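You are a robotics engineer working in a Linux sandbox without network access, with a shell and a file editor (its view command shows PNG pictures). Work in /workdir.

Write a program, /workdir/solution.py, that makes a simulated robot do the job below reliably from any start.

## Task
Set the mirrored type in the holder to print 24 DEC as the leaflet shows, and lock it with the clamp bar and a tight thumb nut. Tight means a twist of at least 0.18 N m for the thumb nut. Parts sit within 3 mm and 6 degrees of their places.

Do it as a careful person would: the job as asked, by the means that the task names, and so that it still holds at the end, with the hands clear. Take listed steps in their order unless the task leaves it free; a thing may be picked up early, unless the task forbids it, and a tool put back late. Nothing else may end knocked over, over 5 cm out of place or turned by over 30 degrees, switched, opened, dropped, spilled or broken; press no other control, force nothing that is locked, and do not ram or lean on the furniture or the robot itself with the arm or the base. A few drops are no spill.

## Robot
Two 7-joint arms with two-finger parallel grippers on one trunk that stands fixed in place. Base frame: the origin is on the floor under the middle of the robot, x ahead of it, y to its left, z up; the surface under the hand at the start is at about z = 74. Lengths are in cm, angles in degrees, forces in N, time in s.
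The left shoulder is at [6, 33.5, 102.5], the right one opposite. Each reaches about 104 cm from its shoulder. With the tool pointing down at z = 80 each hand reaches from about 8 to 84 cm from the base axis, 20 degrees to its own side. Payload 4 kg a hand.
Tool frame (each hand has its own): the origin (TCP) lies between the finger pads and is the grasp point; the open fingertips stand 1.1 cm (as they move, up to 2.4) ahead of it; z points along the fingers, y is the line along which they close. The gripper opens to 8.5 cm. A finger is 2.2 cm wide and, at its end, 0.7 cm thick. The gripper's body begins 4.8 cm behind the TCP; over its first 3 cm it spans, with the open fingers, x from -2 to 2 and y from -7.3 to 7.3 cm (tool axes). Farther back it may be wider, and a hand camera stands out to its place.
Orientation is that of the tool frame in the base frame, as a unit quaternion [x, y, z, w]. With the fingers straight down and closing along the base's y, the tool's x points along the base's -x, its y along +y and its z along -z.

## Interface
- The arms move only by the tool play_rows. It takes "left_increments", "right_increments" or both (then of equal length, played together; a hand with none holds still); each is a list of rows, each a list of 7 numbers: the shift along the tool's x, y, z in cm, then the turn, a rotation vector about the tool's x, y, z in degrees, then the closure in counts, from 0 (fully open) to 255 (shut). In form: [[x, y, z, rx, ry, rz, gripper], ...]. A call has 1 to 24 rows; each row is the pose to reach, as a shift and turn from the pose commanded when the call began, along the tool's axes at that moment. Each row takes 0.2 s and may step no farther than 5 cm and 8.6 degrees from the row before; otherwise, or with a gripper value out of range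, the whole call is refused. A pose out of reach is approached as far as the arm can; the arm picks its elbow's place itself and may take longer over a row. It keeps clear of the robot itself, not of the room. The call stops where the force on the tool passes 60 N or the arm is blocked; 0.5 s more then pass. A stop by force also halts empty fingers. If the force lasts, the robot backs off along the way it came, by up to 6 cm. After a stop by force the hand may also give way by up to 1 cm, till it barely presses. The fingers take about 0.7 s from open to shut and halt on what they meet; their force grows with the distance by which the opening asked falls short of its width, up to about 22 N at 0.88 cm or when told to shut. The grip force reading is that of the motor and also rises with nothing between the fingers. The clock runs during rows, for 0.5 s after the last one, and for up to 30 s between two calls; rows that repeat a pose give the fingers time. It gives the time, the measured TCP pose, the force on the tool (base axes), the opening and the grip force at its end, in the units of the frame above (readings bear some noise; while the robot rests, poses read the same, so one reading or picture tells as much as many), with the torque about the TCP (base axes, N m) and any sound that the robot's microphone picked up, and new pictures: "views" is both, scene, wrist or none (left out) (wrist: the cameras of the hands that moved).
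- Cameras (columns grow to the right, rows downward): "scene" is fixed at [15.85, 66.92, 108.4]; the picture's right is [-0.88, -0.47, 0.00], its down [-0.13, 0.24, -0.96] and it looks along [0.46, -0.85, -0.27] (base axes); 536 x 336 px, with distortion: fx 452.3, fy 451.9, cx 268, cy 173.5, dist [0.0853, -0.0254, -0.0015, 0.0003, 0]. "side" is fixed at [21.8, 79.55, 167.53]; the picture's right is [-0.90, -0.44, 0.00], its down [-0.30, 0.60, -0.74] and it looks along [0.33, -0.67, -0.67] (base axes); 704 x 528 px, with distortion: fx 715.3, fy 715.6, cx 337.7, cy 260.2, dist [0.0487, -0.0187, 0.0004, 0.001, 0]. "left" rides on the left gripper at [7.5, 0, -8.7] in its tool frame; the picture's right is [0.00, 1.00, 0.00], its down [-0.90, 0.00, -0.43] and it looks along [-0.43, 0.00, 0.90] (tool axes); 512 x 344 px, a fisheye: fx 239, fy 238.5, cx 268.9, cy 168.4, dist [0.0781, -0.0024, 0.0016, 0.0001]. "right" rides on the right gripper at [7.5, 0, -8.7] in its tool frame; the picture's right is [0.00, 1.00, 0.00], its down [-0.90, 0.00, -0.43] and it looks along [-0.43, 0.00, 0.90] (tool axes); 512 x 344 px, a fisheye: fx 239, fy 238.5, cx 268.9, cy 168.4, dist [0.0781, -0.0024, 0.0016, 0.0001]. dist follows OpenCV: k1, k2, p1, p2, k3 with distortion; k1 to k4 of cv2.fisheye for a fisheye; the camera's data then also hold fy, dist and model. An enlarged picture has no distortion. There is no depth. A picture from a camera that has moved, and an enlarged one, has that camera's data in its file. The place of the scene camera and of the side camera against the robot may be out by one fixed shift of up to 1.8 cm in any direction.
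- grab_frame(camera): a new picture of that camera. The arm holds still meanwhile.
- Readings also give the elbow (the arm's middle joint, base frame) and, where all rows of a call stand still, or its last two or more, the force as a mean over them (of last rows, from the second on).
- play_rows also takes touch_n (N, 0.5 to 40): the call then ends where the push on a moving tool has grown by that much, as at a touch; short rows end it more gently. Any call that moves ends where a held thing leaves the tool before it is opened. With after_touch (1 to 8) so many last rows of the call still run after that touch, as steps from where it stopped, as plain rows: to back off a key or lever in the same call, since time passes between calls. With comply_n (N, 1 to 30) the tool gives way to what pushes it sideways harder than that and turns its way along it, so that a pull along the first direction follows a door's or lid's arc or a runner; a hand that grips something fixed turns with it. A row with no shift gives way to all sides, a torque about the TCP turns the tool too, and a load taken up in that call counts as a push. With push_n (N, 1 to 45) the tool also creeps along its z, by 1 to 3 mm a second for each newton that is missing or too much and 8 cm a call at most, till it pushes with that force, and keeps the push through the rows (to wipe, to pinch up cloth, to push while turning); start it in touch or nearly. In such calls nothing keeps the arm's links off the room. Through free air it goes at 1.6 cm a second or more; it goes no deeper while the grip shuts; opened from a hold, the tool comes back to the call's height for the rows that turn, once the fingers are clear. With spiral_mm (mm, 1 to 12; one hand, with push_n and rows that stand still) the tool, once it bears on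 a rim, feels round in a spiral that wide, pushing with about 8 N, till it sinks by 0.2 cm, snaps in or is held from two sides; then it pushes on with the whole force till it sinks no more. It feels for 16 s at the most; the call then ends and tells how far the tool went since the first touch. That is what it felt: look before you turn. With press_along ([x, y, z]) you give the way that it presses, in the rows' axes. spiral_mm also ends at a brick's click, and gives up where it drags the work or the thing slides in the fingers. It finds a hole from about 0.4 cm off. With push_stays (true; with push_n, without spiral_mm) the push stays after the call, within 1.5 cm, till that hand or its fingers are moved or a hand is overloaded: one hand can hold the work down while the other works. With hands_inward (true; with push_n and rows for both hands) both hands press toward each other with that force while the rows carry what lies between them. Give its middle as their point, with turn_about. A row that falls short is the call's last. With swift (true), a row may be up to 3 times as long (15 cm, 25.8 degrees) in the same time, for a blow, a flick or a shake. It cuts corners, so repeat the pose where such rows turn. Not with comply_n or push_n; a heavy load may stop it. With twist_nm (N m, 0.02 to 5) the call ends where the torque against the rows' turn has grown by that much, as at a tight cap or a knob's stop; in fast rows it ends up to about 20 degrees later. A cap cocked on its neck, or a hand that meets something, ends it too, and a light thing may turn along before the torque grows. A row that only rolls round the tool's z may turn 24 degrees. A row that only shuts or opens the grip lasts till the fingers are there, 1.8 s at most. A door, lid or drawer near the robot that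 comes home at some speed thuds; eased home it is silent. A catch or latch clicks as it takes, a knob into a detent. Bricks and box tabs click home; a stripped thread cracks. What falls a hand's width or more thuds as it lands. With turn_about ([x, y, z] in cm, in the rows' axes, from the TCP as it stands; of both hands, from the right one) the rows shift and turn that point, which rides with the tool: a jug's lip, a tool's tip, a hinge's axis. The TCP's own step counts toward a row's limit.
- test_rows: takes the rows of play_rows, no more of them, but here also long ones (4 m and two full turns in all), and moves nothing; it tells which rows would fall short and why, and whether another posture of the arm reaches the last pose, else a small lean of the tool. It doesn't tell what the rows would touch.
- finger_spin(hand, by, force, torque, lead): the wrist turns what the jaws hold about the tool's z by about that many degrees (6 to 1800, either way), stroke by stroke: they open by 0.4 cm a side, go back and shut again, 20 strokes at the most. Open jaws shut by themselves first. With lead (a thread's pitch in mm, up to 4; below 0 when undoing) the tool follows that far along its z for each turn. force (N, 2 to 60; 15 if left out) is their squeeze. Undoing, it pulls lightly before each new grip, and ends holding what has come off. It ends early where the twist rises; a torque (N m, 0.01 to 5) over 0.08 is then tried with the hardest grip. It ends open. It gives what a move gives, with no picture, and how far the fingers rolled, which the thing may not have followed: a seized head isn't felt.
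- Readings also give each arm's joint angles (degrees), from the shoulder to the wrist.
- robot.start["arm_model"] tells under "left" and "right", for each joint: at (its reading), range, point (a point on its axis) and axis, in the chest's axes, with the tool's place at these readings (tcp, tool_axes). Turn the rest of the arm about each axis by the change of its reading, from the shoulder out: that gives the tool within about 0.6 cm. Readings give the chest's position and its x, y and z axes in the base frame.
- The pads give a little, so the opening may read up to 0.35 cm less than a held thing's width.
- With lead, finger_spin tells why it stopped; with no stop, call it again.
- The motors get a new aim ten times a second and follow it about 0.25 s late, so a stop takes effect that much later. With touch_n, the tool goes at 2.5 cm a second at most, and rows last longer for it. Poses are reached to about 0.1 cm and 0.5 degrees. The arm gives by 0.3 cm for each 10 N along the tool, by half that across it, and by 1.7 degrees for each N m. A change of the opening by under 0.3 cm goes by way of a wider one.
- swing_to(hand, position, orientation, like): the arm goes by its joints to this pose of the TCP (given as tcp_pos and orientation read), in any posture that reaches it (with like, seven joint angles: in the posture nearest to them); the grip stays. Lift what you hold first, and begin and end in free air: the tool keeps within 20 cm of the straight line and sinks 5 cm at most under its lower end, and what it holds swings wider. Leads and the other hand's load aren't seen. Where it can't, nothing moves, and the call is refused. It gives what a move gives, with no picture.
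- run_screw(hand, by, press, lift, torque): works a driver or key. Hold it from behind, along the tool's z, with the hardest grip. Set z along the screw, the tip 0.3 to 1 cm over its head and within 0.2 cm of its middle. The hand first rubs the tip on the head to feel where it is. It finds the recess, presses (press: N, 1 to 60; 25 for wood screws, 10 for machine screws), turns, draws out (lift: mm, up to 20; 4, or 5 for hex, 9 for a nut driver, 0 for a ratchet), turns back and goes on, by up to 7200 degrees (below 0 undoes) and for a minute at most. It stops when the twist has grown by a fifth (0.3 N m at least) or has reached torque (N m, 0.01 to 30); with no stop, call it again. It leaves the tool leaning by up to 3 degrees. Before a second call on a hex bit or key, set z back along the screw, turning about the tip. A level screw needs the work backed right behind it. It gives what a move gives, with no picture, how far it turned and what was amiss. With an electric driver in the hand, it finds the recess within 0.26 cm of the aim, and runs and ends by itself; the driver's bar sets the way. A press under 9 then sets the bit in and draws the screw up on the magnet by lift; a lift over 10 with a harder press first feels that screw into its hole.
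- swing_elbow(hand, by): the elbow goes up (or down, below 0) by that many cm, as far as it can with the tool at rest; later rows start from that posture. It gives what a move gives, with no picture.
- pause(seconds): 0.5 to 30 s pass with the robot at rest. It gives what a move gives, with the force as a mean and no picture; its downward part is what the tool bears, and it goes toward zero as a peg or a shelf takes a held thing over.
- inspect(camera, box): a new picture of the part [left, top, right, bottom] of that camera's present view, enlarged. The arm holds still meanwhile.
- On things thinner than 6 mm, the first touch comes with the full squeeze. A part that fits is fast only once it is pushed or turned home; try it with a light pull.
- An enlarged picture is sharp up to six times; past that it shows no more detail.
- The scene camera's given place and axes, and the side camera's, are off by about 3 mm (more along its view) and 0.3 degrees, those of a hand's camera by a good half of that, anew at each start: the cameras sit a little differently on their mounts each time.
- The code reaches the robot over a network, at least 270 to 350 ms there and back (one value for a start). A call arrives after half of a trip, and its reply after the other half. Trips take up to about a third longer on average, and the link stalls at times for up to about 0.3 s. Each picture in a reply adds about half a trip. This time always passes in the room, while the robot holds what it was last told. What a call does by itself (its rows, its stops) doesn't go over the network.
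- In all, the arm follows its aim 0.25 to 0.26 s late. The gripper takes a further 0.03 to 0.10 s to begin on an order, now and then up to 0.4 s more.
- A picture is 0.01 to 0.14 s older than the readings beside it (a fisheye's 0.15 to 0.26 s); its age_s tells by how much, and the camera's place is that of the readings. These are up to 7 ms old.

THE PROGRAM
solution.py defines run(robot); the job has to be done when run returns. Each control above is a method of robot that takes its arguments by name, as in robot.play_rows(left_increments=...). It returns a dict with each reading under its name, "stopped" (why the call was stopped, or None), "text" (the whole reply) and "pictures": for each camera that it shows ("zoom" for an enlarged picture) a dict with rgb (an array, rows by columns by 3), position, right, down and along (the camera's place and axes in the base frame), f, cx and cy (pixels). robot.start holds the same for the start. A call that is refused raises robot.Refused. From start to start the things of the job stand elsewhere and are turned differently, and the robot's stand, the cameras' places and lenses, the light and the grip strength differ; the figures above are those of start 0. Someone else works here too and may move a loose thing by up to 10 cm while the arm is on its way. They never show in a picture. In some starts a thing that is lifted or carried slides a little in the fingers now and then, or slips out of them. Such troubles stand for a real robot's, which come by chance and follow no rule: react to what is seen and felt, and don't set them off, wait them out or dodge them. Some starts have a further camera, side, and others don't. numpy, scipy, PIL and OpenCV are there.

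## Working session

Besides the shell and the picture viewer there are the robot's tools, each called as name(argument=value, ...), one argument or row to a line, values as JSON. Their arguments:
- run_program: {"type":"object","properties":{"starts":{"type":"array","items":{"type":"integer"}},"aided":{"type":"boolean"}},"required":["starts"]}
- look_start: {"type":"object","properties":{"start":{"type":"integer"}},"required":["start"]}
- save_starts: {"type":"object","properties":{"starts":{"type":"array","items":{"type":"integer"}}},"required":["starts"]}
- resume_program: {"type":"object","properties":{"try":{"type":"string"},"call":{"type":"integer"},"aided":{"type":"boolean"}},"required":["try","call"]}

Start 0 reads:
t: 0.0
left_tcp_pos: [52.36, 14.52, 102.84]
left_orientation: [0.0, 1.0, 0.0, 0.001]
left_ft_force: [-0.1, -0.1, 0.0]
left_wrist_torque: [-0.02, -0.03, 0.01]
left_gripper_width: 8.54
left_grip_force: 0.1
left_joint angles: [-1.7, 32.6, -41.6, 73.4, 21.3, 81.6, 141.6]
left_elbow: [28.1, 34.01, 138.01]
right_tcp_pos: [48.25, -25.01, 106.13]
right_orientation: [0.001, 1.0, 0.0, 0.001]
right_ft_force: [0.1, -0.2, 0.1]
right_wrist_torque: [0.03, 0.03, 0.0]
right_gripper_width: 8.53
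right_grip_force: 0.1
right_joint angles: [-29.0, 28.7, -64.2, 82.4, 25.8, 84.7, 145.3]
right_elbow: [22.39, -43.28, 139.67]
chest position: [0.01, 0.0, 102.47]
chest axes: [[1.0, -0.0002, 0.0], [0.0002, 1.0, 0.0], [0.0, 0.0, 1.0]]
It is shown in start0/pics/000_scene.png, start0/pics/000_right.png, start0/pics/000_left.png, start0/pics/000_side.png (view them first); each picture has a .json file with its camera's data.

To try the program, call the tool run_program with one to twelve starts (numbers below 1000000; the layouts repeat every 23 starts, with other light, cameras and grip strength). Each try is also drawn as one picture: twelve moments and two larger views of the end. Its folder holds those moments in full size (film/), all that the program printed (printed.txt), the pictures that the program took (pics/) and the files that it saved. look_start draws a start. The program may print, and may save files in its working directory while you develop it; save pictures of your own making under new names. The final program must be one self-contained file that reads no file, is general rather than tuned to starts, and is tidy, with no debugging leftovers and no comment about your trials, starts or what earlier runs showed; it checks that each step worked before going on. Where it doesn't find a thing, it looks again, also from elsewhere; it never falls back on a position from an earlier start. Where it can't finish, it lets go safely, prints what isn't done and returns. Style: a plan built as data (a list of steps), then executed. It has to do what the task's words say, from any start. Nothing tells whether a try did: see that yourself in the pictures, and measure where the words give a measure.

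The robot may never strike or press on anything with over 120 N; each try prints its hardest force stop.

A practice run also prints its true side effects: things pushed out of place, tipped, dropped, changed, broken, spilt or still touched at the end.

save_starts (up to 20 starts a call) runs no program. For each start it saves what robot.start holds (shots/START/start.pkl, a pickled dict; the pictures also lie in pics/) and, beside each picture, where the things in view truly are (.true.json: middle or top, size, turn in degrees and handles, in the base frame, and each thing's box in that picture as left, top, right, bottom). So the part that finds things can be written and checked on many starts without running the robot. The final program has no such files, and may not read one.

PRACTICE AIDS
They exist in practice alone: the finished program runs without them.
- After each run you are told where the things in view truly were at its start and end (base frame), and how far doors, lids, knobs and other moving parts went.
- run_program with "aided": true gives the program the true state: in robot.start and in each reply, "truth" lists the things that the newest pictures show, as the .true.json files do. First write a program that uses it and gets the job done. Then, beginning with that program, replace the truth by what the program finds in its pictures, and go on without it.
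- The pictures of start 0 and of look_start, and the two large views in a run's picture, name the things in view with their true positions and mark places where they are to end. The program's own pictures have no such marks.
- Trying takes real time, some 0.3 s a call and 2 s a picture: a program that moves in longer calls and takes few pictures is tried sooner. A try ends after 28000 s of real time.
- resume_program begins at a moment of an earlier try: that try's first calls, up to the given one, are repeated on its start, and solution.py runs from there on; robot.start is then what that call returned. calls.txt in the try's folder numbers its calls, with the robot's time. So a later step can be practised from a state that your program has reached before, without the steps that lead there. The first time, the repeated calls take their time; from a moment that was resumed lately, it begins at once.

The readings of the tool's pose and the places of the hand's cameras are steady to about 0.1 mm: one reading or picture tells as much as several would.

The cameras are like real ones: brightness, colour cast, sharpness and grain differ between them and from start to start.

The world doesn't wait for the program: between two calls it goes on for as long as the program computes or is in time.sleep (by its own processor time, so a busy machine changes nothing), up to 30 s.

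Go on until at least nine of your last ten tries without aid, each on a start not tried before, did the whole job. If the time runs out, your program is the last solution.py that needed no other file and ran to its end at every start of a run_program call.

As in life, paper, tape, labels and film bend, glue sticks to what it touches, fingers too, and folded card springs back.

```bash
cd /workdir; ls -laR . | head -100; cat start0/pics/*.json | head -200; nproc; free -g; python3 --version
```

```text
.:
total 16
drwxr-xr-x  4 agent agent 4096 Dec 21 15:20 .
drwxr-xr-x 22 root  root  4096 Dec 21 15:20 ..
drwxr-xr-x  2 agent agent 4096 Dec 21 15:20 pics
drwxr-xr-x  3 agent agent 4096 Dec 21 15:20 start0

./pics:
total 8
drwxr-xr-x 2 agent agent 4096 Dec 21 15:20 .
drwxr-xr-x 4 agent agent 4096 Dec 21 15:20 ..

./start0:
total 12
drwxr-xr-x 3 agent agent 4096 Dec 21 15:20 .
drwxr-xr-x 4 agent agent 4096 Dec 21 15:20 ..
drwxr-xr-x 2 agent agent 4096 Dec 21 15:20 pics

./start0/pics:
total 1172
drwxr-xr-x 2 agent agent   4096 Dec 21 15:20 .
drwxr-xr-x 3 agent agent   4096 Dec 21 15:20 ..
-rw-r--r-- 1 agent agent    268 Jan  1  1970 000_left.json
-rw-r--r-- 1 agent agent 236611 Jan  1  1970 000_left.png
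-rw-r--r-- 1 agent agent    271 Jan  1  1970 000_right.json
-rw-r--r-- 1 agent agent 223485 Jan  1  1970 000_right.png
-rw-r--r-- 1 agent agent    275 Jan  1  1970 000_scene.json
-rw-r--r-- 1 agent agent 234636 Jan  1  1970 000_scene.png
-rw-r--r-- 1 agent agent    273 Jan  1  1970 000_side.json
-rw-r--r-- 1 agent agent 474088 Jan  1  1970 000_side.png
{"position": [44.77, 14.55, 111.64], "right": [0.0002, 1.0, -0.0003], "down": [0.9028, -0.0, 0.4301], "along": [0.4301, -0.0003, -0.9028], "f": 239.0, "cx": 268.9, "cy": 168.4, "fy": 238.5, "dist": [0.0781, -0.0024, 0.0016, 0.0001], "model": "fisheye", "age_s": 0.202}{"position": [40.85, -25.09, 114.88], "right": [0.0009, 1.0, 0.0001], "down": [0.9024, -0.0008, 0.4308], "along": [0.4308, -0.0004, -0.9024], "f": 239.0, "cx": 268.9, "cy": 168.4, "fy": 238.5, "dist": [0.0781, -0.0024, 0.0016, 0.0001], "model": "fisheye", "age_s": 0.221}{"position": [15.85, 66.92, 108.4], "right": [-0.8806, -0.4738, 0.0], "down": [-0.1272, 0.2364, -0.9633], "along": [0.4564, -0.8483, -0.2684], "f": 452.3, "cx": 268.0, "cy": 173.5, "fy": 451.9, "dist": [0.0853, -0.0254, -0.0015, 0.0003, 0], "model": "radial", "age_s": 0.019}{"position": [21.8, 79.55, 167.53], "right": [-0.8978, -0.4404, 0.0], "down": [-0.2952, 0.6018, -0.7421], "along": [0.3268, -0.6663, -0.6703], "f": 715.3, "cx": 337.7, "cy": 260.2, "fy": 715.6, "dist": [0.0487, -0.0187, 0.0004, 0.001, 0], "model": "radial", "age_s": 0.035}2
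               total        used        free      shared  buff/cache   available
Mem:               3           0           3           0           0           3
Swap:              0           0           0
Python 3.13.15
```

View /workdir/start0/pics/000_scene.png

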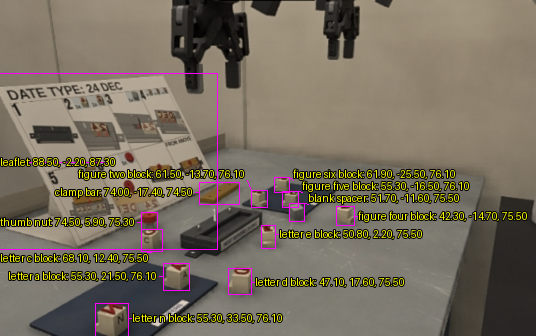

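View /workdir/start0/pics/000_right.png

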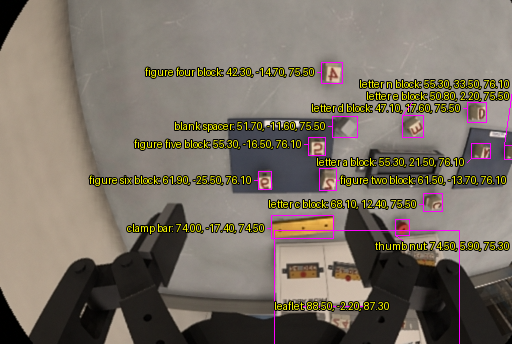

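View /workdir/start0/pics/000_left.png

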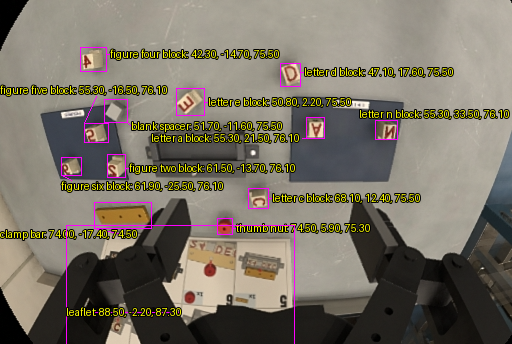

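View /workdir/start0/pics/000_side.png

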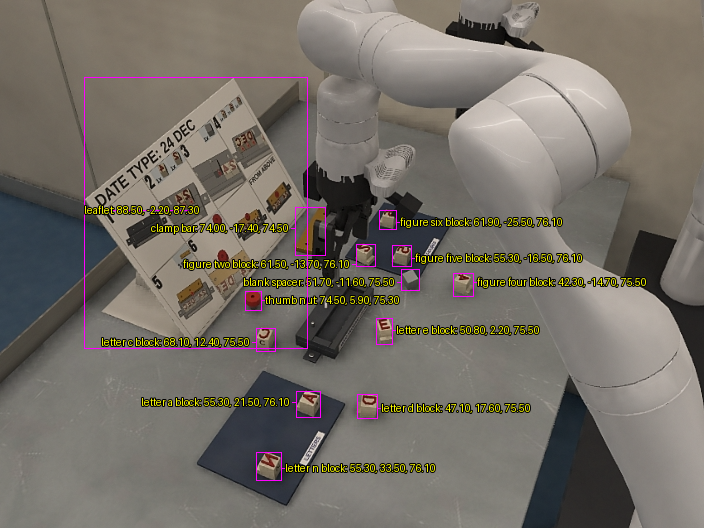

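save_starts(
  starts=[0,1,2,3,4,5,6,7,8,9,10,11],
)

```text
shots/0: start.pkl, pics/000_scene.true.json, pics/000_right.true.json, pics/000_left.true.json, pics/000_side.true.json
shots/1: start.pkl, pics/000_scene.true.json, pics/000_right.true.json, pics/000_left.true.json, pics/000_side.true.json
shots/2: start.pkl, pics/000_scene.true.json, pics/000_right.true.json, pics/000_left.true.json, pics/000_side.true.json
shots/3: start.pkl, pics/000_scene.true.json, pics/000_right.true.json, pics/000_left.true.json, pics/000_side.true.json
shots/4: start.pkl, pics/000_scene.true.json, pics/000_right.true.json, pics/000_left.true.json, pics/000_side.true.json
shots/5: start.pkl, pics/000_scene.true.json, pics/000_right.true.json, pics/000_left.true.json, pics/000_side.true.json
shots/6: start.pkl, pics/000_scene.true.json, pics/000_right.true.json, pics/000_left.true.json, pics/000_side.true.json
shots/7: start.pkl, pics/000_scene.true.json, pics/000_right.true.json, pics/000_left.true.json, pics/000_side.true.json
shots/8: start.pkl, pics/000_scene.true.json, pics/000_right.true.json, pics/000_left.true.json, pics/000_side.true.json
shots/9: start.pkl, pics/000_scene.true.json, pics/000_right.true.json, pics/000_left.true.json, pics/000_side.true.json
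shots/10: start.pkl, pics/000_scene.true.json, pics/000_right.true.json, pics/000_left.true.json, pics/000_side.true.json
shots/11: start.pkl, pics/000_scene.true.json, pics/000_right.true.json, pics/000_left.true.json, pics/000_side.true.json
```

look_start(
  start=1,
)

```text
t: 0.0
left_tcp_pos: [44.96, 40.9, 107.57]
left_orientation: [0.0, 1.0, 0.0, 0.0]
left_ft_force: [0.4, 0.2, -1.0]
left_wrist_torque: [-0.01, 0.02, 0.02]
left_gripper_width: 8.52
left_grip_force: 0.1
left_joint angles: [9.8, 12.3, 27.3, 88.1, -5.7, 81.0, -162.1]
left_elbow: [15.18, 31.97, 143.64]
right_tcp_pos: [37.37, -4.21, 104.78]
right_orientation: [0.0, 1.0, 0.0, 0.0]
right_ft_force: [-0.8, 0.4, -0.5]
right_wrist_torque: [0.01, 0.0, -0.04]
right_gripper_width: 8.49
right_grip_force: 0.0
right_joint angles: [36.6, 16.9, -7.9, 86.3, 2.4, 77.0, 135.3]
right_elbow: [15.95, -26.26, 142.72]
chest position: [0.0, -0.0, 102.48]
chest axes: [[1.0, -0.0002, 0.0], [0.0002, 1.0, 0.0], [0.0, 0.0, 1.0]]
pictures: runs/002_start1/pics/000_scene.png, runs/002_start1/pics/000_right.png, runs/002_start1/pics/000_left.png, runs/002_start1/pics/000_side.png
```

```bash
cd /workdir; cat shots/0/pics/000_left.true.json; echo; cat shots/0/pics/000_side.true.json; echo; python3 -c "
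import pickle
d=pickle.load(open('shots/0/start.pkl','rb'))
for k,v in d.items():
    if k=='pictures':
        for c,p in v.items(): print(c,{a:(b if a!='rgb' else b.shape) for a,b in p.items()})
    else: print(k,':',v)
"; pip list 2>/dev/null
```

```text
{"time_s": 0.0, "things": [{"name": "letter c block", "centre": [68.1, 12.4, 75.5], "size": [2.2, 3.0, 3.0], "yaw": -170.0, "tilt": 0, "foot_top_z": [74.0, 77.0], "box": [248, 188, 268, 208]}, {"name": "letter d block", "centre": [47.1, 17.6, 75.5], "size": [2.2, 3.0, 3.0], "yaw": -71.0, "tilt": 0, "foot_top_z": [74.0, 77.0], "box": [280, 63, 300, 86]}, {"name": "letter e block", "centre": [50.8, 2.2, 75.5], "size": [2.2, 3.0, 3.0], "yaw": 38.0, "tilt": 0, "foot_top_z": [74.0, 77.0], "box": [176, 88, 204, 115]}, {"name": "figure two block", "centre": [61.5, -13.7, 76.1], "size": [2.2, 3.0, 3.0], "yaw": 80.0, "tilt": 0, "foot_top_z": [74.6, 77.6], "box": [107, 154, 125, 177]}, {"name": "blank spacer", "centre": [51.7, -11.6, 75.5], "size": [2.2, 3.0, 2.4], "yaw": -132.0, "tilt": 12, "foot_top_z": [74.0, 77.1], "box": [104, 99, 127, 122]}, {"name": "figure four block", "centre": [42.3, -14.7, 75.5], "size": [2.2, 3.0, 3.0], "yaw": 86.0, "tilt": 0, "foot_top_z": [74.0, 77.0], "box": [80, 47, 106, 71]}, {"name": "clamp bar", "centre": [74.0, -17.4, 74.5], "size": [13.2, 3.8, 1.1], "yaw": 96.0, "tilt": 0, "foot_top_z": [74.0, 75.1], "box": [94, 202, 151, 228]}, {"name": "thumb nut", "centre": [74.5, 5.9, 75.3], "size": [2.8, 2.8, 2.7], "yaw": 170.0, "tilt": 0, "foot_top_z": [74.0, 76.7], "box": [217, 218, 232, 234]}, {"name": "letter a block", "centre": [55.3, 21.5, 76.1], "size": [2.2, 3.0, 3.0], "yaw": -88.0, "tilt": 0, "foot_top_z": [74.6, 77.6], "box": [306, 117, 324, 138]}, {"name": "figure five block", "centre": [55.3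, -16.5, 76.1], "size": [2.2, 3.0, 3.0], "yaw": -87.0, "tilt": 0, "foot_top_z": [74.6, 77.6], "box": [84, 123, 108, 142]}, {"name": "letter n block", "centre": [55.3, 33.5, 76.1], "size": [2.2, 3.0, 3.0], "yaw": -87.0, "tilt": 0, "foot_top_z": [74.6, 77.6], "box": [375, 120, 397, 139]}, {"name": "figure six block", "centre": [61.9, -25.5, 76.1], "size": [2.2, 3.0, 3.0], "yaw": -85.0, "tilt": 0, "foot_top_z": [74.6, 77.6], "box": [61, 157, 81, 175]}, {"name": "leaflet", "centre": [88.5, -2.2, 87.3], "size": [42.0, 19.3, 26.5], "yaw": -90.0, "tilt": 0, "foot_top_z": [74.0, 100.5], "box": [66, 225, 294, 397]}]}
{"time_s": 0.0, "things": [{"name": "letter c block", "centre": [68.1, 12.4, 75.5], "size": [2.2, 3.0, 3.0], "yaw": -170.0, "tilt": 0, "foot_top_z": [74.0, 77.0], "box": [256, 328, 275, 351]}, {"name": "letter d block", "centre": [47.1, 17.6, 75.5], "size": [2.2, 3.0, 3.0], "yaw": -71.0, "tilt": 0, "foot_top_z": [74.0, 77.0], "box": [357, 394, 377, 418]}, {"name": "letter e block", "centre": [50.8, 2.2, 75.5], "size": [2.2, 3.0, 3.0], "yaw": 38.0, "tilt": 0, "foot_top_z": [74.0, 77.0], "box": [376, 318, 392, 344]}, {"name": "figure two block", "centre": [61.5, -13.7, 76.1], "size": [2.2, 3.0, 3.0], "yaw": 80.0, "tilt": 0, "foot_top_z": [74.6, 77.6], "box": [356, 244, 375, 266]}, {"name": "blank spacer", "centre": [51.7, -11.6, 75.5], "size": [2.2, 3.0, 2.4], "yaw": -132.0, "tilt": 12, "foot_top_z": [74.0, 77.1], "box": [401, 269, 419, 290]}, {"name": "figure four block", "centre": [42.3, -14.7, 75.5], "size": [2.2, 3.0, 3.0], "yaw": 86.0, "tilt": 0, "foot_top_z": [74.0, 77.0], "box": [453, 273, 473, 296]}, {"name": "clamp bar", "centre": [74.0, -17.4, 74.5], "size": [13.2, 3.8, 1.1], "yaw": 96.0, "tilt": 0, "foot_top_z": [74.0, 75.1], "box": [295, 207, 325, 255]}, {"name":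 "thumb nut", "centre": [74.5, 5.9, 75.3], "size": [2.8, 2.8, 2.7], "yaw": 170.0, "tilt": 0, "foot_top_z": [74.0, 76.7], "box": [245, 291, 261, 310]}, {"name": "letter a block", "centre": [55.3, 21.5, 76.1], "size": [2.2, 3.0, 3.0], "yaw": -88.0, "tilt": 0, "foot_top_z": [74.6, 77.6], "box": [296, 391, 320, 417]}, {"name": "figure five block", "centre": [55.3, -16.5, 76.1], "size": [2.2, 3.0, 3.0], "yaw": -87.0, "tilt": 0, "foot_top_z": [74.6, 77.6], "box": [392, 245, 411, 266]}, {"name": "letter n block", "centre": [55.3, 33.5, 76.1], "size": [2.2, 3.0, 3.0], "yaw": -87.0, "tilt": 0, "foot_top_z": [74.6, 77.6], "box": [256, 452, 281, 480]}, {"name": "figure six block", "centre": [61.9, -25.5, 76.1], "size": [2.2, 3.0, 3.0], "yaw": -85.0, "tilt": 0, "foot_top_z": [74.6, 77.6], "box": [379, 210, 396, 229]}, {"name": "leaflet", "centre": [88.5, -2.2, 87.3], "size": [42.0, 19.3, 26.5], "yaw": -90.0, "tilt": 0, "foot_top_z": [74.0, 100.5], "box": [84, 77, 307, 348]}]}
stopped : None
text : t: 0.0
left_tcp_pos: [52.36, 14.52, 102.84]
left_orientation: [0.0, 1.0, 0.0, 0.001]
left_ft_force: [-0.1, -0.1, 0.0]
left_wrist_torque: [-0.02, -0.03, 0.01]
left_gripper_width: 8.54
left_grip_force: 0.1
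left_joint angles: [-1.7, 32.6, -41.6, 73.4, 21.3, 81.6, 141.6]
left_elbow: [28.1, 34.01, 138.01]
right_tcp_pos: [48.25, -25.01, 106.13]
right_orientation: [0.001, 1.0, 0.0, 0.001]
right_ft_force: [0.1, -0.2, 0.1]
right_wrist_torque: [0.03, 0.03, 0.0]
right_gripper_width: 8.53
right_grip_force: 0.1
right_joint angles: [-29.0, 28.7, -64.2, 82.4, 25.8, 84.7, 145.3]
right_elbow: [22.39, -43.28, 139.67]
chest position: [0.01, 0.0, 102.47]
chest axes: [[1.0, -0.0002, 0.0], [0.0002, 1.0, 0.0], [0.0, 0.0, 1.0]]
t : 0.0
left_tcp_pos : [52.36, 14.52, 102.84]
left_orientation : [0.0, 1.0, 0.0, 0.001]
left_ft_force : [-0.1, -0.1, 0.0]
left_wrist_torque : [-0.02, -0.03, 0.01]
left_gripper_width : 8.54
left_grip_force : 0.1
left_joint angles : [-1.7, 32.6, -41.6, 73.4, 21.3, 81.6, 141.6]
left_elbow : [28.1, 34.01, 138.01]
right_tcp_pos : [48.25, -25.01, 106.13]
right_orientation : [0.001, 1.0, 0.0, 0.001]
right_ft_force : [0.1, -0.2, 0.1]
right_wrist_torque : [0.03, 0.03, 0.0]
right_gripper_width : 8.53
right_grip_force : 0.1
right_joint angles : [-29.0, 28.7, -64.2, 82.4, 25.8, 84.7, 145.3]
right_elbow : [22.39, -43.28, 139.67]
chest position : [0.01, 0.0, 102.47]
chest axes : [[1.0, -0.0002, 0.0], [0.0002, 1.0, 0.0], [0.0, 0.0, 1.0]]
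scene {'position': array([ 15.85,  66.92, 108.4 ]), 'right': array([-0.8806, -0.4738,  0.    ]), 'down': array([-0.1272,  0.2364, -0.9633]), 'along': array([ 0.4564, -0.8483, -0.2684]), 'f': 452.3, 'cx': 268.0, 'cy': 173.5, 'fy': 451.9, 'dist': array([ 0.0853, -0.0254, -0.0015,  0.0003,  0.    ]), 'model': 'radial', 'age_s': 0.019, 'rgb': (336, 536, 3)}
right {'position': array([ 40.85, -25.09, 114.88]), 'right': array([9.e-04, 1.e+00, 1.e-04]), 'down': array([ 9.024e-01, -8.000e-04,  4.308e-01]), 'along': array([ 4.308e-01, -4.000e-04, -9.024e-01]), 'f': 239.0, 'cx': 268.9, 'cy': 168.4, 'fy': 238.5, 'dist': array([ 0.0781, -0.0024,  0.0016,  0.0001]), 'model': 'fisheye', 'age_s': 0.221, 'rgb': (344, 512, 3)}
left {'position': array([ 44.77,  14.55, 111.64]), 'right': array([ 2.e-04,  1.e+00, -3.e-04]), 'down': array([ 0.9028, -0.    ,  0.4301]), 'along': array([ 4.301e-01, -3.000e-04, -9.028e-01]), 'f': 239.0, 'cx': 268.9, 'cy': 168.4, 'fy': 238.5, 'dist': array([ 0.0781, -0.0024,  0.0016,  0.0001]), 'model': 'fisheye', 'age_s': 0.202, 'rgb': (344, 512, 3)}
side {'position': array([ 21.8 ,  79.55, 167.53]), 'right': array([-0.8978, -0.4404,  0.    ]), 'down': array([-0.2952,  0.6018, -0.7421]), 'along': array([ 0.3268, -0.6663, -0.6703]), 'f': 715.3, 'cx': 337.7, 'cy': 260.2, 'fy': 715.6, 'dist': array([ 0.0487, -0.0187,  0.0004,  0.001 ,  0.    ]), 'model': 'radial', 'age_s': 0.035, 'rgb': (528, 704, 3)}
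arm_model : {'left': {'at': [-1.67, 32.65, -41.63, 73.38, 21.27, 81.59, 141.64], 'range': [[-175.0, 175.0], [-126.0, 126.0], [-175.0, 175.0], [2.0, 145.0], [-175.0, 175.0], [-117.0, 117.0], [-175.0, 175.0]], 'point': [[6.0, 33.0, -12.84], [5.98, 33.54, 0.0], [17.31, 34.51, 17.71], [28.31, 34.35, 35.66], [44.14, 21.06, 32.85], [52.34, 14.54, 31.31], [52.35, 14.53, 14.56]], 'axis': [[0.0, 0.0, -1.0], [-0.0292, 0.9996, 0.0], [0.5392, 0.0157, 0.842], [0.5373, 0.7635, -0.3584], [0.7757, -0.6141, -0.1456], [0.6208, 0.784, 0.0007], [0.0009, 0.0001, -1.0]], 'slides': [False, False, False, False, False, False, False], 'tcp': [52.36, 14.53, 0.36], 'tool_axes': [[-1.0, 0.0003, -0.0009], [0.0003, 1.0, 0.0001], [0.0009, 0.0001, -1.0]]}, 'right': {'at': [-29.0, 28.68, -64.2, 82.4, 25.76, 84.69, 145.27], 'range': [[-175.0, 175.0], [-126.0, 126.0], [-175.0, 175.0], [2.0, 145.0], [-175.0, 175.0], [-117.0, 117.0], [-175.0, 175.0]], 'point': [[6.0, -33.0, -12.84], [5.74, -33.47, 0.0], [14.26, -38.92, 18.46], [22.79, -43.33, 37.19], [39.55, -31.04, 35.57], [48.22, -25.03, 34.61], [48.24, -25.01, 17.86]], 'axis': [[0.0, 0.0, 1.0], [0.4848, 0.8746, 0.0], [-0.4198, 0.2327, -0.8773], [-0.4799, 0.7635, 0.4321], [-0.8192, -0.5663, 0.0909], [-0.5687, 0.8225, -0.0007], [-0.0018, -0.0004, 1.0]], 'slides': [False, False, False, False, False, False, False], 'tcp': [48.27, -25.0, 3.66], 'tool_axes': [[-1.0, 0.0011, -0.0018], [0.0011, 1.0, 0.0004], [0.0018, 0.0004, -1.0]]}}
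```

View /workdir/runs/002_start1/pics/000_side.png

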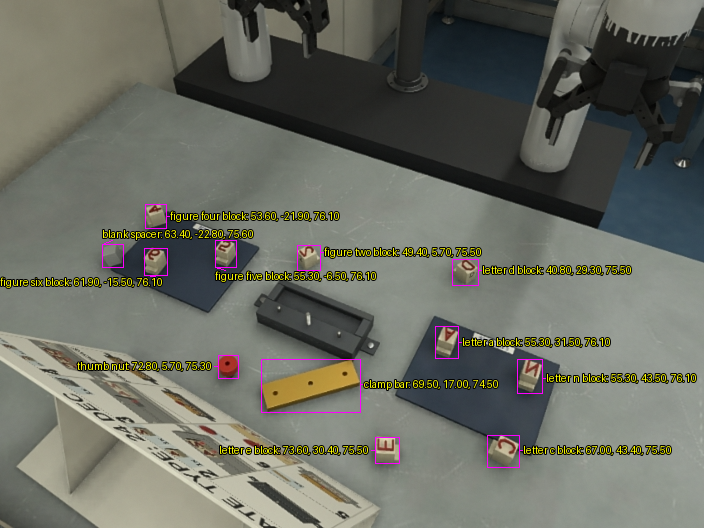

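```bash
cd /workdir; python3 - <<'E'
import json,glob,pickle
for s in range(12):
    th={}
    for f in glob.glob(f'shots/{s}/pics/*.true.json'):
        for t in json.load(open(f))['things']: th[t['name']]=t
    d=pickle.load(open(f'shots/{s}/start.pkl','rb'))
    print('start',s,list(d['pictures']),d['left_tcp_pos'],d['right_tcp_pos'],d['left_orientation'],d['chest position'])
    for n in sorted(th):
        t=th[n]; print('   ',n,t['centre'],t['size'],t['yaw'],t['tilt'],t['foot_top_z'],{k:v for k,v in t.items() if k not in('name','centre','size','yaw','tilt','foot_top_z','box')})
E
cat > solution.py <<'E'
import numpy as np, cv2, pickle
from scipy.spatial.transform import Rotation as Rot
def save(name,p):
    cv2.imwrite(name+'.png',p['rgb'][:,:,::-1]); pickle.dump(p,open(name+'.pkl','wb'))
class Arm:
    def __init__(s,robot,side):
        s.r=robot;s.side=side;s.upd(robot.start);s.g=0
    def upd(s,d):
        s.p=np.array(d[s.side+'_tcp_pos']);s.R=Rot.from_quat(d[s.side+'_orientation'])
    def go(s,p,R,**k):
        p=np.array(p,float)
        dp=s.R.inv().apply(p-s.p);dr=(s.R.inv()*R).as_rotvec(degrees=True)
        n=int(max(np.linalg.norm(dp)/4,np.linalg.norm(dr)/7,1))+1
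        rows=[[*(dp*i/n),*(dr*i/n),s.g] for i in range(1,n+1)]
        d=s.r.play_rows(**{s.side+'_increments':rows},**k);print(d['text']);s.p=p;s.R=R;return d
DOWN=Rot.from_quat([0,1,0,0])
def run(robot):
    L=Arm(robot,'left')
    save('leaf_scene',robot.inspect(camera='scene',box=[0,70,220,250])['pictures']['zoom'])
    L.go([62,-2,100],Rot.from_euler('y',-20,degrees=True)*DOWN)
    d=robot.grab_frame(camera='left');print(d['text']);print(d.keys());save('l0',d['pictures']['left'])
    L.go([62,-2,100],Rot.from_euler('y',-55,degrees=True)*DOWN)
    d=robot.grab_frame(camera='left');save('l1',d['pictures']['left'])
    d=robot.inspect(camera='left',box=[120,0,420,200]);print(d['text']);save('l1z',d['pictures']['zoom'])
    print({k:v for k,v in d['pictures']['zoom'].items() if k!='rgb'},d['pictures']['zoom']['rgb'].shape)
E
```

```text
start 0 ['scene', 'right', 'left', 'side'] [52.36, 14.52, 102.84] [48.25, -25.01, 106.13] [0.0, 1.0, 0.0, 0.001] [0.01, 0.0, 102.47]
    blank spacer [51.7, -11.6, 75.5] [2.2, 3.0, 2.4] -132.0 12 [74.0, 77.1] {}
    clamp bar [74.0, -17.4, 74.5] [13.2, 3.8, 1.1] 96.0 0 [74.0, 75.1] {}
    figure five block [55.3, -16.5, 76.1] [2.2, 3.0, 3.0] -87.0 0 [74.6, 77.6] {}
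    figure four block [42.3, -14.7, 75.5] [2.2, 3.0, 3.0] 86.0 0 [74.0, 77.0] {}
    figure six block [61.9, -25.5, 76.1] [2.2, 3.0, 3.0] -85.0 0 [74.6, 77.6] {}
    figure two block [61.5, -13.7, 76.1] [2.2, 3.0, 3.0] 80.0 0 [74.6, 77.6] {}
    leaflet [88.5, -2.2, 87.3] [42.0, 19.3, 26.5] -90.0 0 [74.0, 100.5] {}
    letter a block [55.3, 21.5, 76.1] [2.2, 3.0, 3.0] -88.0 0 [74.6, 77.6] {}
    letter c block [68.1, 12.4, 75.5] [2.2, 3.0, 3.0] -170.0 0 [74.0, 77.0] {}
    letter d block [47.1, 17.6, 75.5] [2.2, 3.0, 3.0] -71.0 0 [74.0, 77.0] {}
    letter e block [50.8, 2.2, 75.5] [2.2, 3.0, 3.0] 38.0 0 [74.0, 77.0] {}
    letter n block [55.3, 33.5, 76.1] [2.2, 3.0, 3.0] -87.0 0 [74.6, 77.6] {}
    thumb nut [74.5, 5.9, 75.3] [2.8, 2.8, 2.7] 170.0 0 [74.0, 76.7] {}
start 1 ['scene', 'right', 'left', 'side'] [44.96, 40.9, 107.57] [37.37, -4.21, 104.78] [0.0, 1.0, 0.0, 0.0] [0.0, -0.0, 102.48]
    blank spacer [63.4, -22.8, 75.6] [2.2, 3.0, 2.4] 129.0 16 [74.0, 77.3] {}
    clamp bar [69.5, 17.0, 74.5] [13.2, 3.8, 1.1] 134.0 0 [74.0, 75.1] {}
    figure five block [55.3, -6.5, 76.1] [2.2, 3.0, 3.0] -87.0 0 [74.6, 77.6] {}
    figure four block [53.6, -21.9, 76.1] [2.2, 3.0, 3.0] -127.0 0 [74.6, 77.6] {}
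    figure six block [61.9, -15.5, 76.1] [2.2, 3.0, 3.0] -85.0 0 [74.6, 77.6] {}
    figure two block [49.4, 5.7, 75.5] [2.2, 3.0, 3.0] 62.0 0 [74.0, 77.0] {}
    letter a block [55.3, 31.5, 76.1] [2.2, 3.0, 3.0] -88.0 0 [74.6, 77.6] {}
    letter c block [67.0, 43.4, 75.5] [2.2, 3.0, 3.0] 176.0 0 [74.0, 77.0] {}
    letter d block [40.8, 29.3, 75.5] [2.2, 3.0, 3.0] 154.0 0 [74.0, 77.0] {}
    letter e block [73.6, 30.4, 75.5] [2.2, 3.0, 3.0] 23.0 0 [74.0, 77.0] {}
    letter n block [55.3, 43.5, 76.1] [2.2, 3.0, 3.0] -87.0 0 [74.6, 77.6] {}
    thumb nut [72.8, 5.7, 75.3] [2.8, 2.8, 2.7] 4.0 0 [74.0, 76.7] {}
start 2 ['scene', 'right', 'left', 'side'] [49.74, 21.88, 103.91] [43.28, -15.58, 107.66] [0.0, 1.0, 0.0, 0.0] [0.01, 0.01, 102.48]
    blank spacer [62.2, -3.0, 75.4] [2.2, 3.0, 2.4] -42.0 9 [74.0, 76.9] {}
    clamp bar [76.7, 8.4, 74.5] [13.2, 3.8, 1.1] 102.0 0 [74.0, 75.1] {}
    figure five block [60.3, -11.5, 76.1] [2.2, 3.0, 3.0] -87.0 0 [74.6, 77.6] {}
    figure four block [75.4, -20.9, 75.5] [2.2, 3.0, 3.0] -178.0 0 [74.0, 77.0] {}
    figure six block [66.9, -20.5, 76.1] [2.2, 3.0, 3.0] -85.0 0 [74.6, 77.6] {}
    figure two block [62.1, -25.1, 76.1] [2.2, 3.0, 3.0] -157.0 0 [74.6, 77.6] {}
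    letter a block [60.3, 26.5, 76.1] [2.2, 3.0, 3.0] -88.0 0 [74.6, 77.6] {}
    letter c block [54.9, 14.5, 75.5] [2.2, 3.0, 3.0] 91.0 0 [74.0, 77.0] {}
    letter d block [77.7, 27.0, 75.5] [2.2, 3.0, 3.0] 27.0 0 [74.0, 77.0] {}
    letter e block [52.9, 7.1, 75.5] [2.2, 3.0, 3.0] -157.0 0 [74.0, 77.0] {}
    letter n block [60.3, 38.5, 76.1] [2.2, 3.0, 3.0] -87.0 0 [74.6, 77.6] {}
    thumb nut [75.0, -13.3, 75.3] [2.8, 2.8, 2.7] 160.0 0 [74.0, 76.7] {}
start 3 ['scene', 'right', 'left', 'side'] [46.47, 28.17, 102.95] [43.74, -14.14, 105.33] [0.0, 1.0, 0.0, 0.0] [0.01, 0.02, 102.48]
    blank spacer [53.3, 2.5, 75.2] [2.2, 3.0, 2.4] -165.0 0 [74.0, 76.4] {}
    clamp bar [76.4, 9.7, 74.5] [13.2, 3.8, 1.1] -60.0 0 [74.0, 75.1] {}
    figure five block [60.3, -16.5, 76.1] [2.2, 3.0, 3.0] -87.0 0 [74.6, 77.6] {}
    figure four block [53.4, 11.4, 75.5] [2.2, 3.0, 3.0] -103.0 0 [74.0, 77.0] {}
    figure six block [66.9, -25.5, 76.1] [2.2, 3.0, 3.0] -85.0 0 [74.6, 77.6] {}
    figure two block [54.3, -3.7, 75.5] [2.2, 3.0, 3.0] -124.0 0 [74.0, 77.0] {}
    letter a block [60.3, 21.5, 76.1] [2.2, 3.0, 3.0] -88.0 0 [74.6, 77.6] {}
    letter c block [77.9, 20.8, 75.5] [2.2, 3.0, 3.0] 145.0 0 [74.0, 77.0] {}
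    letter d block [71.4, 31.5, 75.9] [2.2, 3.0, 3.0] -95.0 17 [74.0, 77.8] {}
    letter e block [43.1, 9.8, 75.5] [2.2, 3.0, 3.0] 77.0 0 [74.0, 77.0] {}
    letter n block [60.3, 33.5, 76.1] [2.2, 3.0, 3.0] -87.0 0 [74.6, 77.6] {}
    thumb nut [61.5, -7.4, 75.3] [2.8, 2.8, 2.7] 168.0 0 [74.0, 76.7] {}
start 4 ['scene', 'right', 'left', 'side'] [47.13, 27.08, 103.16] [41.22, -20.33, 109.97] [0.0, 1.0, 0.001, 0.0] [0.01, 0.01, 102.46]
    blank spacer [71.5, -22.0, 75.5] [2.2, 3.0, 2.4] -89.0 20 [74.0, 77.0] {}
    clamp bar [80.5, -4.6, 74.5] [13.2, 3.8, 1.1] -80.0 0 [74.0, 75.1] {}
    figure five block [65.3, -26.5, 76.1] [2.2, 3.0, 3.0] -87.0 0 [74.6, 77.6] {}
    figure four block [55.6, -15.3, 75.5] [2.2, 3.0, 3.0] 68.0 0 [74.0, 77.0] {}
    figure two block [64.7, -33.9, 76.1] [2.2, 3.0, 3.0] 67.0 0 [74.6, 77.6] {}
    letter a block [65.3, 11.5, 76.1] [2.2, 3.0, 3.0] -88.0 0 [74.6, 77.6] {}
    letter c block [69.1, 18.4, 76.1] [2.2, 3.0, 3.0] -51.0 0 [74.6, 77.6] {}
    letter d block [58.7, 24.5, 75.1] [2.2, 3.0, 3.0] 137.0 90 [74.0, 76.2] {}
    letter e block [75.1, 25.2, 76.1] [2.2, 3.0, 3.0] -16.0 0 [74.6, 77.6] {}
    letter n block [65.3, 23.5, 76.1] [2.2, 3.0, 3.0] -87.0 0 [74.6, 77.6] {}
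    thumb nut [73.7, -43.1, 75.3] [2.8, 2.8, 2.7] -14.0 0 [74.0, 76.7] {}
start 5 ['scene', 'right', 'left', 'side'] [48.17, 25.19, 100.0] [43.47, -14.94, 109.14] [0.0, 1.0, 0.0, 0.0] [0.01, -0.01, 102.48]
    blank spacer [50.6, 6.0, 75.2] [2.2, 3.0, 2.4] -160.0 0 [74.0, 76.4] {}
    clamp bar [78.1, 3.9, 74.5] [13.2, 3.8, 1.1] 102.0 0 [74.0, 75.1] {}
    figure five block [60.3, -21.5, 76.1] [2.2, 3.0, 3.0] -87.0 0 [74.6, 77.6] {}
    figure four block [73.4, -7.4, 75.5] [2.2, 3.0, 3.0] -73.0 0 [74.0, 77.0] {}
    figure six block [66.9, -30.5, 76.1] [2.2, 3.0, 3.0] -85.0 0 [74.6, 77.6] {}
    figure two block [46.4, -30.9, 75.5] [2.2, 3.0, 3.0] 94.0 0 [74.0, 77.0] {}
    letter a block [60.3, 16.5, 76.1] [2.2, 3.0, 3.0] -88.0 0 [74.6, 77.6] {}
    letter c block [71.5, 8.8, 75.5] [2.2, 3.0, 3.0] 147.0 0 [74.0, 77.0] {}
    letter d block [79.3, 16.4, 75.5] [2.2, 3.0, 3.0] 168.0 0 [74.0, 77.0] {}
    letter e block [44.7, 0.0, 75.5] [2.2, 3.0, 3.0] 140.0 0 [74.0, 77.0] {}
    letter n block [60.3, 28.5, 76.1] [2.2, 3.0, 3.0] -87.0 0 [74.6, 77.6] {}
    thumb nut [57.3, -38.8, 75.3] [2.8, 2.8, 2.7] 15.0 0 [74.0, 76.7] {}
start 6 ['scene', 'right', 'left', 'side'] [43.23, 15.65, 108.29] [48.78, -24.01, 107.03] [0.0, 1.0, 0.0, 0.0] [-0.01, 0.01, 102.48]
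    blank spacer [73.8, -18.0, 75.2] [2.2, 3.0, 2.4] 83.0 0 [74.0, 76.4] {}
    clamp bar [72.7, 13.7, 74.5] [13.2, 3.8, 1.1] -95.0 0 [74.0, 75.1] {}
    figure five block [55.3, -16.5, 76.1] [2.2, 3.0, 3.0] -87.0 0 [74.6, 77.6] {}
    figure four block [52.2, -36.8, 75.5] [2.2, 3.0, 3.0] -115.0 0 [74.0, 77.0] {}
    figure six block [61.9, -25.5, 76.1] [2.2, 3.0, 3.0] -85.0 0 [74.6, 77.6] {}
    figure two block [52.2, -6.5, 75.5] [2.2, 3.0, 3.0] 35.0 0 [74.0, 77.0] {}
    letter a block [55.3, 21.5, 76.1] [2.2, 3.0, 3.0] -88.0 0 [74.6, 77.6] {}
    letter c block [63.8, -8.0, 75.5] [2.2, 3.0, 3.0] -71.0 0 [74.0, 77.0] {}
    letter d block [78.5, 21.9, 75.5] [2.2, 3.0, 3.0] -85.0 0 [74.0, 77.0] {}
    letter e block [73.5, 1.1, 75.5] [2.2, 3.0, 3.0] -75.0 0 [74.0, 77.0] {}
    letter n block [55.3, 33.5, 76.1] [2.2, 3.0, 3.0] -87.0 0 [74.6, 77.6] {}
    thumb nut [46.7, 0.8, 75.3] [2.8, 2.8, 2.7] 92.0 0 [74.0, 76.7] {}
start 7 ['scene', 'right', 'left', 'side'] [45.38, 29.97, 106.51] [52.21, -15.04, 99.6] [0.0, 1.0, 0.0, 0.001] [0.01, 0.01, 102.48]
    blank spacer [64.8, -16.6, 75.8] [2.2, 3.0, 2.4] 99.0 0 [74.6, 77.0] {}
    clamp bar [61.7, 15.3, 74.5] [13.2, 3.8, 1.1] 5.0 0 [74.0, 75.1] {}
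    figure five block [55.3, -16.5, 76.1] [2.2, 3.0, 3.0] -87.0 0 [74.6, 77.6] {}
    figure four block [48.1, -2.0, 75.5] [2.2, 3.0, 3.0] 149.0 0 [74.0, 77.0] {}
    figure six block [61.9, -25.5, 76.1] [2.2, 3.0, 3.0] -85.0 0 [74.6, 77.6] {}
    figure two block [74.8, -7.1, 75.5] [2.2, 3.0, 3.0] 86.0 0 [74.0, 77.0] {}
    leaflet [89.1, 0.4, 87.3] [42.0, 19.3, 26.5] -87.0 0 [74.0, 100.5] {}
    letter a block [55.3, 21.5, 76.1] [2.2, 3.0, 3.0] -88.0 0 [74.6, 77.6] {}
    letter c block [47.1, 15.9, 75.5] [2.2, 3.0, 3.0] 77.0 0 [74.0, 77.0] {}
    letter d block [74.6, 12.2, 75.5] [2.2, 3.0, 3.0] 29.0 0 [74.0, 77.0] {}
    letter e block [65.5, 9.3, 75.5] [2.2, 3.0, 3.0] -14.0 0 [74.0, 77.0] {}
    letter n block [55.3, 33.5, 76.1] [2.2, 3.0, 3.0] -87.0 0 [74.6, 77.6] {}
    thumb nut [61.6, -33.0, 75.3] [2.8, 2.8, 2.7] 12.0 0 [74.0, 76.7] {}
start 8 ['scene', 'right', 'left', 'side'] [50.01, 21.18, 103.0] [48.66, -24.23, 106.92] [0.0, 1.0, -0.001, 0.0] [0.0, 0.01, 102.48]
    blank spacer [79.9, -20.8, 75.2] [2.2, 3.0, 2.4] -11.0 0 [74.0, 76.4] {}
    clamp bar [49.8, 4.2, 74.5] [13.2, 3.8, 1.1] 142.0 0 [74.0, 75.1] {}
    figure five block [60.3, -21.5, 76.1] [2.2, 3.0, 3.0] -87.0 0 [74.6, 77.6] {}
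    figure four block [62.7, -35.7, 76.1] [2.2, 3.0, 3.0] -92.0 0 [74.6, 77.6] {}
    figure six block [66.9, -30.5, 76.1] [2.2, 3.0, 3.0] -85.0 0 [74.6, 77.6] {}
    figure two block [60.4, -30.3, 76.1] [2.2, 3.0, 3.0] 37.0 0 [74.6, 77.6] {}
    letter a block [60.3, 16.5, 76.1] [2.2, 3.0, 3.0] -88.0 0 [74.6, 77.6] {}
    letter c block [59.1, -13.5, 75.5] [2.2, 3.0, 3.0] 34.0 0 [74.0, 77.0] {}
    letter d block [45.1, 21.7, 75.5] [2.2, 3.0, 3.0] 75.0 0 [74.0, 77.0] {}
    letter e block [66.2, 17.6, 76.1] [2.2, 3.0, 3.0] -151.0 0 [74.6, 77.6] {}
    letter n block [60.3, 28.5, 76.1] [2.2, 3.0, 3.0] -87.0 0 [74.6, 77.6] {}
    thumb nut [73.8, -13.7, 75.3] [2.8, 2.8, 2.7] -152.0 0 [74.0, 76.7] {}
start 9 ['scene', 'right', 'left', 'side'] [49.25, 38.83, 105.27] [37.6, -0.9, 109.51] [0.0, 1.0, 0.0, 0.0] [0.0, -0.0, 102.47]
    blank spacer [52.9, 1.7, 75.2] [2.2, 3.0, 2.4] 170.0 0 [74.0, 76.4] {}
    clamp bar [51.6, 12.1, 74.5] [13.2, 3.8, 1.1] -66.0 0 [74.0, 75.1] {}
    figure five block [55.3, -6.5, 76.1] [2.2, 3.0, 3.0] -87.0 0 [74.6, 77.6] {}
    figure four block [72.9, 3.2, 75.5] [2.2, 3.0, 3.0] -161.0 0 [74.0, 77.0] {}
    figure six block [61.9, -15.5, 76.1] [2.2, 3.0, 3.0] -85.0 0 [74.6, 77.6] {}
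    figure two block [40.1, -24.7, 75.5] [2.2, 3.0, 3.0] 129.0 0 [74.0, 77.0] {}
    letter a block [55.3, 31.5, 76.1] [2.2, 3.0, 3.0] -88.0 0 [74.6, 77.6] {}
    letter c block [70.1, 30.5, 75.5] [2.2, 3.0, 3.0] -128.0 0 [74.0, 77.0] {}
    letter d block [43.4, 16.6, 75.5] [2.2, 3.0, 3.0] -97.0 0 [74.0, 77.0] {}
    letter e block [53.9, 51.4, 75.5] [2.2, 3.0, 3.0] 46.0 0 [74.0, 77.0] {}
    letter n block [55.3, 43.5, 76.1] [2.2, 3.0, 3.0] -87.0 0 [74.6, 77.6] {}
    thumb nut [64.4, -1.2, 75.3] [2.8, 2.8, 2.7] -72.0 0 [74.0, 76.7] {}
start 10 ['scene', 'right', 'left', 'side'] [39.33, 23.87, 110.31] [51.29, -17.92, 102.75] [0.0, 1.0, 0.0, 0.0] [-0.01, 0.0, 102.48]
    blank spacer [50.5, -18.4, 75.8] [2.2, 3.0, 2.4] -8.0 0 [74.6, 77.0] {}
    clamp bar [70.9, 3.7, 74.5] [13.2, 3.8, 1.1] -35.0 0 [74.0, 75.1] {}
    figure five block [55.3, -16.5, 76.1] [2.2, 3.0, 3.0] -87.0 0 [74.6, 77.6] {}
    figure four block [45.2, -1.4, 75.5] [2.2, 3.0, 3.0] -36.0 0 [74.0, 77.0] {}
    figure six block [61.9, -25.5, 76.1] [2.2, 3.0, 3.0] -85.0 0 [74.6, 77.6] {}
    figure two block [67.8, -28.6, 75.5] [2.2, 3.0, 3.0] 168.0 0 [74.0, 77.0] {}
    letter a block [55.3, 21.5, 76.1] [2.2, 3.0, 3.0] -88.0 0 [74.6, 77.6] {}
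    letter c block [69.7, 29.1, 75.5] [2.2, 3.0, 3.0] -83.0 0 [74.0, 77.0] {}
    letter d block [73.4, 15.9, 75.5] [2.2, 3.0, 3.0] 122.0 0 [74.0, 77.0] {}
    letter e block [77.8, 36.7, 75.5] [2.2, 3.0, 3.0] -71.0 0 [74.0, 77.0] {}
    letter n block [55.3, 33.5, 76.1] [2.2, 3.0, 3.0] -87.0 0 [74.6, 77.6] {}
    thumb nut [67.1, -14.5, 75.3] [2.8, 2.8, 2.7] 134.0 0 [74.0, 76.7] {}
start 11 ['scene', 'right', 'left', 'side'] [45.02, 30.49, 107.61] [52.48, -14.19, 100.24] [0.0, 1.0, 0.0, 0.001] [0.0, -0.0, 102.47]
    blank spacer [71.3, -0.9, 75.2] [2.2, 3.0, 2.4] -41.0 0 [74.0, 76.4] {}
    clamp bar [70.5, 19.9, 74.5] [13.2, 3.8, 1.1] -86.0 0 [74.0, 75.1] {}
    figure five block [55.3, -6.5, 76.1] [2.2, 3.0, 3.0] -87.0 0 [74.6, 77.6] {}
    figure four block [49.5, -19.2, 75.9] [2.2, 3.0, 3.0] 86.0 16 [74.0, 77.8] {}
    figure six block [61.9, -15.5, 76.1] [2.2, 3.0, 3.0] -85.0 0 [74.6, 77.6] {}
    figure two block [49.6, -11.6, 75.9] [2.2, 3.0, 3.0] -61.0 15 [74.0, 77.9] {}
    letter a block [55.3, 31.5, 76.1] [2.2, 3.0, 3.0] -88.0 0 [74.6, 77.6] {}
    letter c block [51.8, 3.8, 75.5] [2.2, 3.0, 3.0] 93.0 0 [74.0, 77.0] {}
    letter d block [60.2, 29.5, 76.1] [2.2, 3.0, 3.0] 141.0 0 [74.6, 77.6] {}
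    letter e block [51.3, 23.4, 75.5] [2.2, 3.0, 3.0] 83.0 0 [74.0, 77.0] {}
    letter n block [55.3, 43.5, 76.1] [2.2, 3.0, 3.0] -87.0 0 [74.6, 77.6] {}
    thumb nut [46.9, 9.1, 75.3] [2.8, 2.8, 2.7] 34.0 0 [74.0, 76.7] {}
```

run_program(
  starts=[0],
)

```text
start 0: the program ran to its end; ended at 6 s after 6 calls; force stops 0; side effects: none; picture: runs/003_start0/film.png
truly, at the start (base frame, cm): letter c block middle [68.1, 12.4, 75.5], turned -170.0 degrees; letter d block middle [47.1, 17.6, 75.5], turned -71.0 degrees; letter e block middle [50.8, 2.2, 75.5], turned 38.0 degrees; figure two block middle [61.5, -13.7, 76.1], turned 80.0 degrees; blank spacer middle [51.7, -11.6, 75.5], turned -132.0 degrees; figure four block middle [42.3, -14.7, 75.5], turned 86.0 degrees; clamp bar middle [74.0, -17.4, 74.5], turned 96.0 degrees; thumb nut middle [74.5, 5.9, 75.3], turned 170.0 degrees; letter a block middle [55.3, 21.5, 76.1], turned -88.0 degrees; figure five block middle [55.3, -16.5, 76.1], turned -87.0 degrees; letter n block middle [55.3, 33.5, 76.1], turned -87.0 degrees; figure six block middle [61.9, -25.5, 76.1], turned -85.0 degrees; leaflet middle [88.5, -2.2, 87.3], turned -90.0 degrees
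truly, at the end (base frame, cm): letter c block middle [68.1, 12.4, 75.5], turned -170.0 degrees; letter d block middle [47.1, 17.6, 75.5], turned -71.0 degrees; letter e block middle [50.8, 2.2, 75.5], turned 38.0 degrees; figure two block middle [61.5, -13.7, 76.1], turned 80.0 degrees; blank spacer middle [51.7, -11.6, 75.5], turned -132.0 degrees; figure four block middle [42.3, -14.7, 75.5], turned 86.0 degrees; clamp bar middle [74.0, -17.4, 74.5], turned 96.0 degrees; thumb nut middle [74.5, 5.9, 75.3], turned 170.0 degrees; figure five block middle [55.3, -16.5, 76.1], turned -87.0 degrees; leaflet middle [88.5, -2.2, 87.3], turned -90.0 degrees; figure six block middle [61.9, -25.5, 76.1], turned -85.0 degrees; letter a block middle [55.3, 21.5, 76.1], turned -88.0 degrees; letter n block middle [55.3, 33.5, 76.1], turned -87.0 degrees
t: 2.2
left_tcp_pos: [61.82, -2.18, 100.04]
left_orientation: [-0.001, 0.985, 0.003, 0.172]
left_ft_force: [0.7, 0.0, -0.2]
left_wrist_torque: [-0.05, 0.03, -0.02]
left_gripper_width: 8.54
left_grip_force: 0.1
left_joint angles: [23.0, 43.1, -32.9, 60.7, 38.6, 70.1, 124.3]
left_elbow: [32.66, 22.49, 133.33]
right_tcp_pos: [48.25, -24.99, 106.13]
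right_orientation: [0.001, 1.0, 0.0, 0.001]
right_ft_force: [0.0, -0.7, -0.8]
right_wrist_torque: [0.06, 0.0, -0.01]
right_gripper_width: 8.53
right_grip_force: 0.1
right_joint angles: [-29.0, 28.7, -64.2, 82.4, 25.8, 84.7, 145.3]
right_elbow: [22.39, -43.28, 139.67]
left joints allow a turn about the tool's z of: [60.0, -340.0]
chest position: [0.01, 0.0, 102.47]
chest axes: [[1.0, 0.0, 0.0], [0.0, 1.0, 0.0], [0.0, 0.0, 1.0]]
taken
dict_keys(['stopped', 'text', 'taken', 'pictures'])
t: 4.9
left_tcp_pos: [61.99, -2.07, 99.95]
left_orientation: [0.0, 0.887, 0.0, 0.461]
left_ft_force: [-0.1, 0.6, -0.5]
left_wrist_torque: [-0.02, -0.06, 0.0]
left_gripper_width: 8.54
left_grip_force: 0.0
left_joint angles: [48.0, 32.5, -1.1, 97.6, 81.8, 39.0, 67.7]
left_elbow: [21.62, 16.16, 138.12]
right_tcp_pos: [48.25, -25.02, 106.12]
right_orientation: [0.001, 1.0, 0.0, 0.001]
right_ft_force: [-0.3, -0.7, 0.3]
right_wrist_torque: [-0.01, 0.04, 0.0]
right_gripper_width: 8.53
right_grip_force: 0.0
right_joint angles: [-29.0, 28.7, -64.2, 82.4, 25.7, 84.7, 145.3]
right_elbow: [22.39, -43.28, 139.67]
left joints allow a turn about the tool's z of: [100.0, -360.0]
chest position: [0.01, 0.0, 102.47]
chest axes: [[1.0, 0.0, 0.0], [0.0, 1.0, 0.0], [0.0, 0.0, 1.0]]
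1.31 times; it has an f, cx and cy of its own
{'position': array([50.48, -2.05, 98.85]), 'right': array([-0.0013,  1.    ,  0.0016]), 'down': array([ 0.168 , -0.0012,  0.9858]), 'along': array([ 0.9858,  0.0016, -0.168 ]), 'f': 312.0, 'cx': 253.4, 'cy': 376.9, 'age_s': 0.198} (512, 512, 3)
```

```bash
cd /workdir; ls -R runs/003_start0; cat runs/003_start0/calls.txt
```

```text
runs/003_start0:
calls.txt
film
film.png
l0.pkl
l0.png
l1.pkl
l1.png
l1z.pkl
l1z.png
leaf_scene.pkl
leaf_scene.png
pics
printed.txt
solution.py

runs/003_start0/film:
00_0s.png
01_0s.png
02_0s.png
03_6s.png
04_6s.png
05_6s.png
06_6s.png
07_6s.png
08_6s.png
09_6s.png
10_6s.png
11_6s.png

runs/003_start0/pics:
000_left.json
000_left.png
000_right.json
000_right.png
000_scene.json
000_scene.png
000_side.json
000_side.png
001_zoom.json
001_zoom.png
003_left.json
003_left.png
005_left.json
005_left.png
007_zoom.json
007_zoom.png
1 0.2 s inspect
2 2.2 s play_rows
3 2.5 s grab_frame
4 4.9 s play_rows
5 5.2 s grab_frame
6 5.7 s inspect
```

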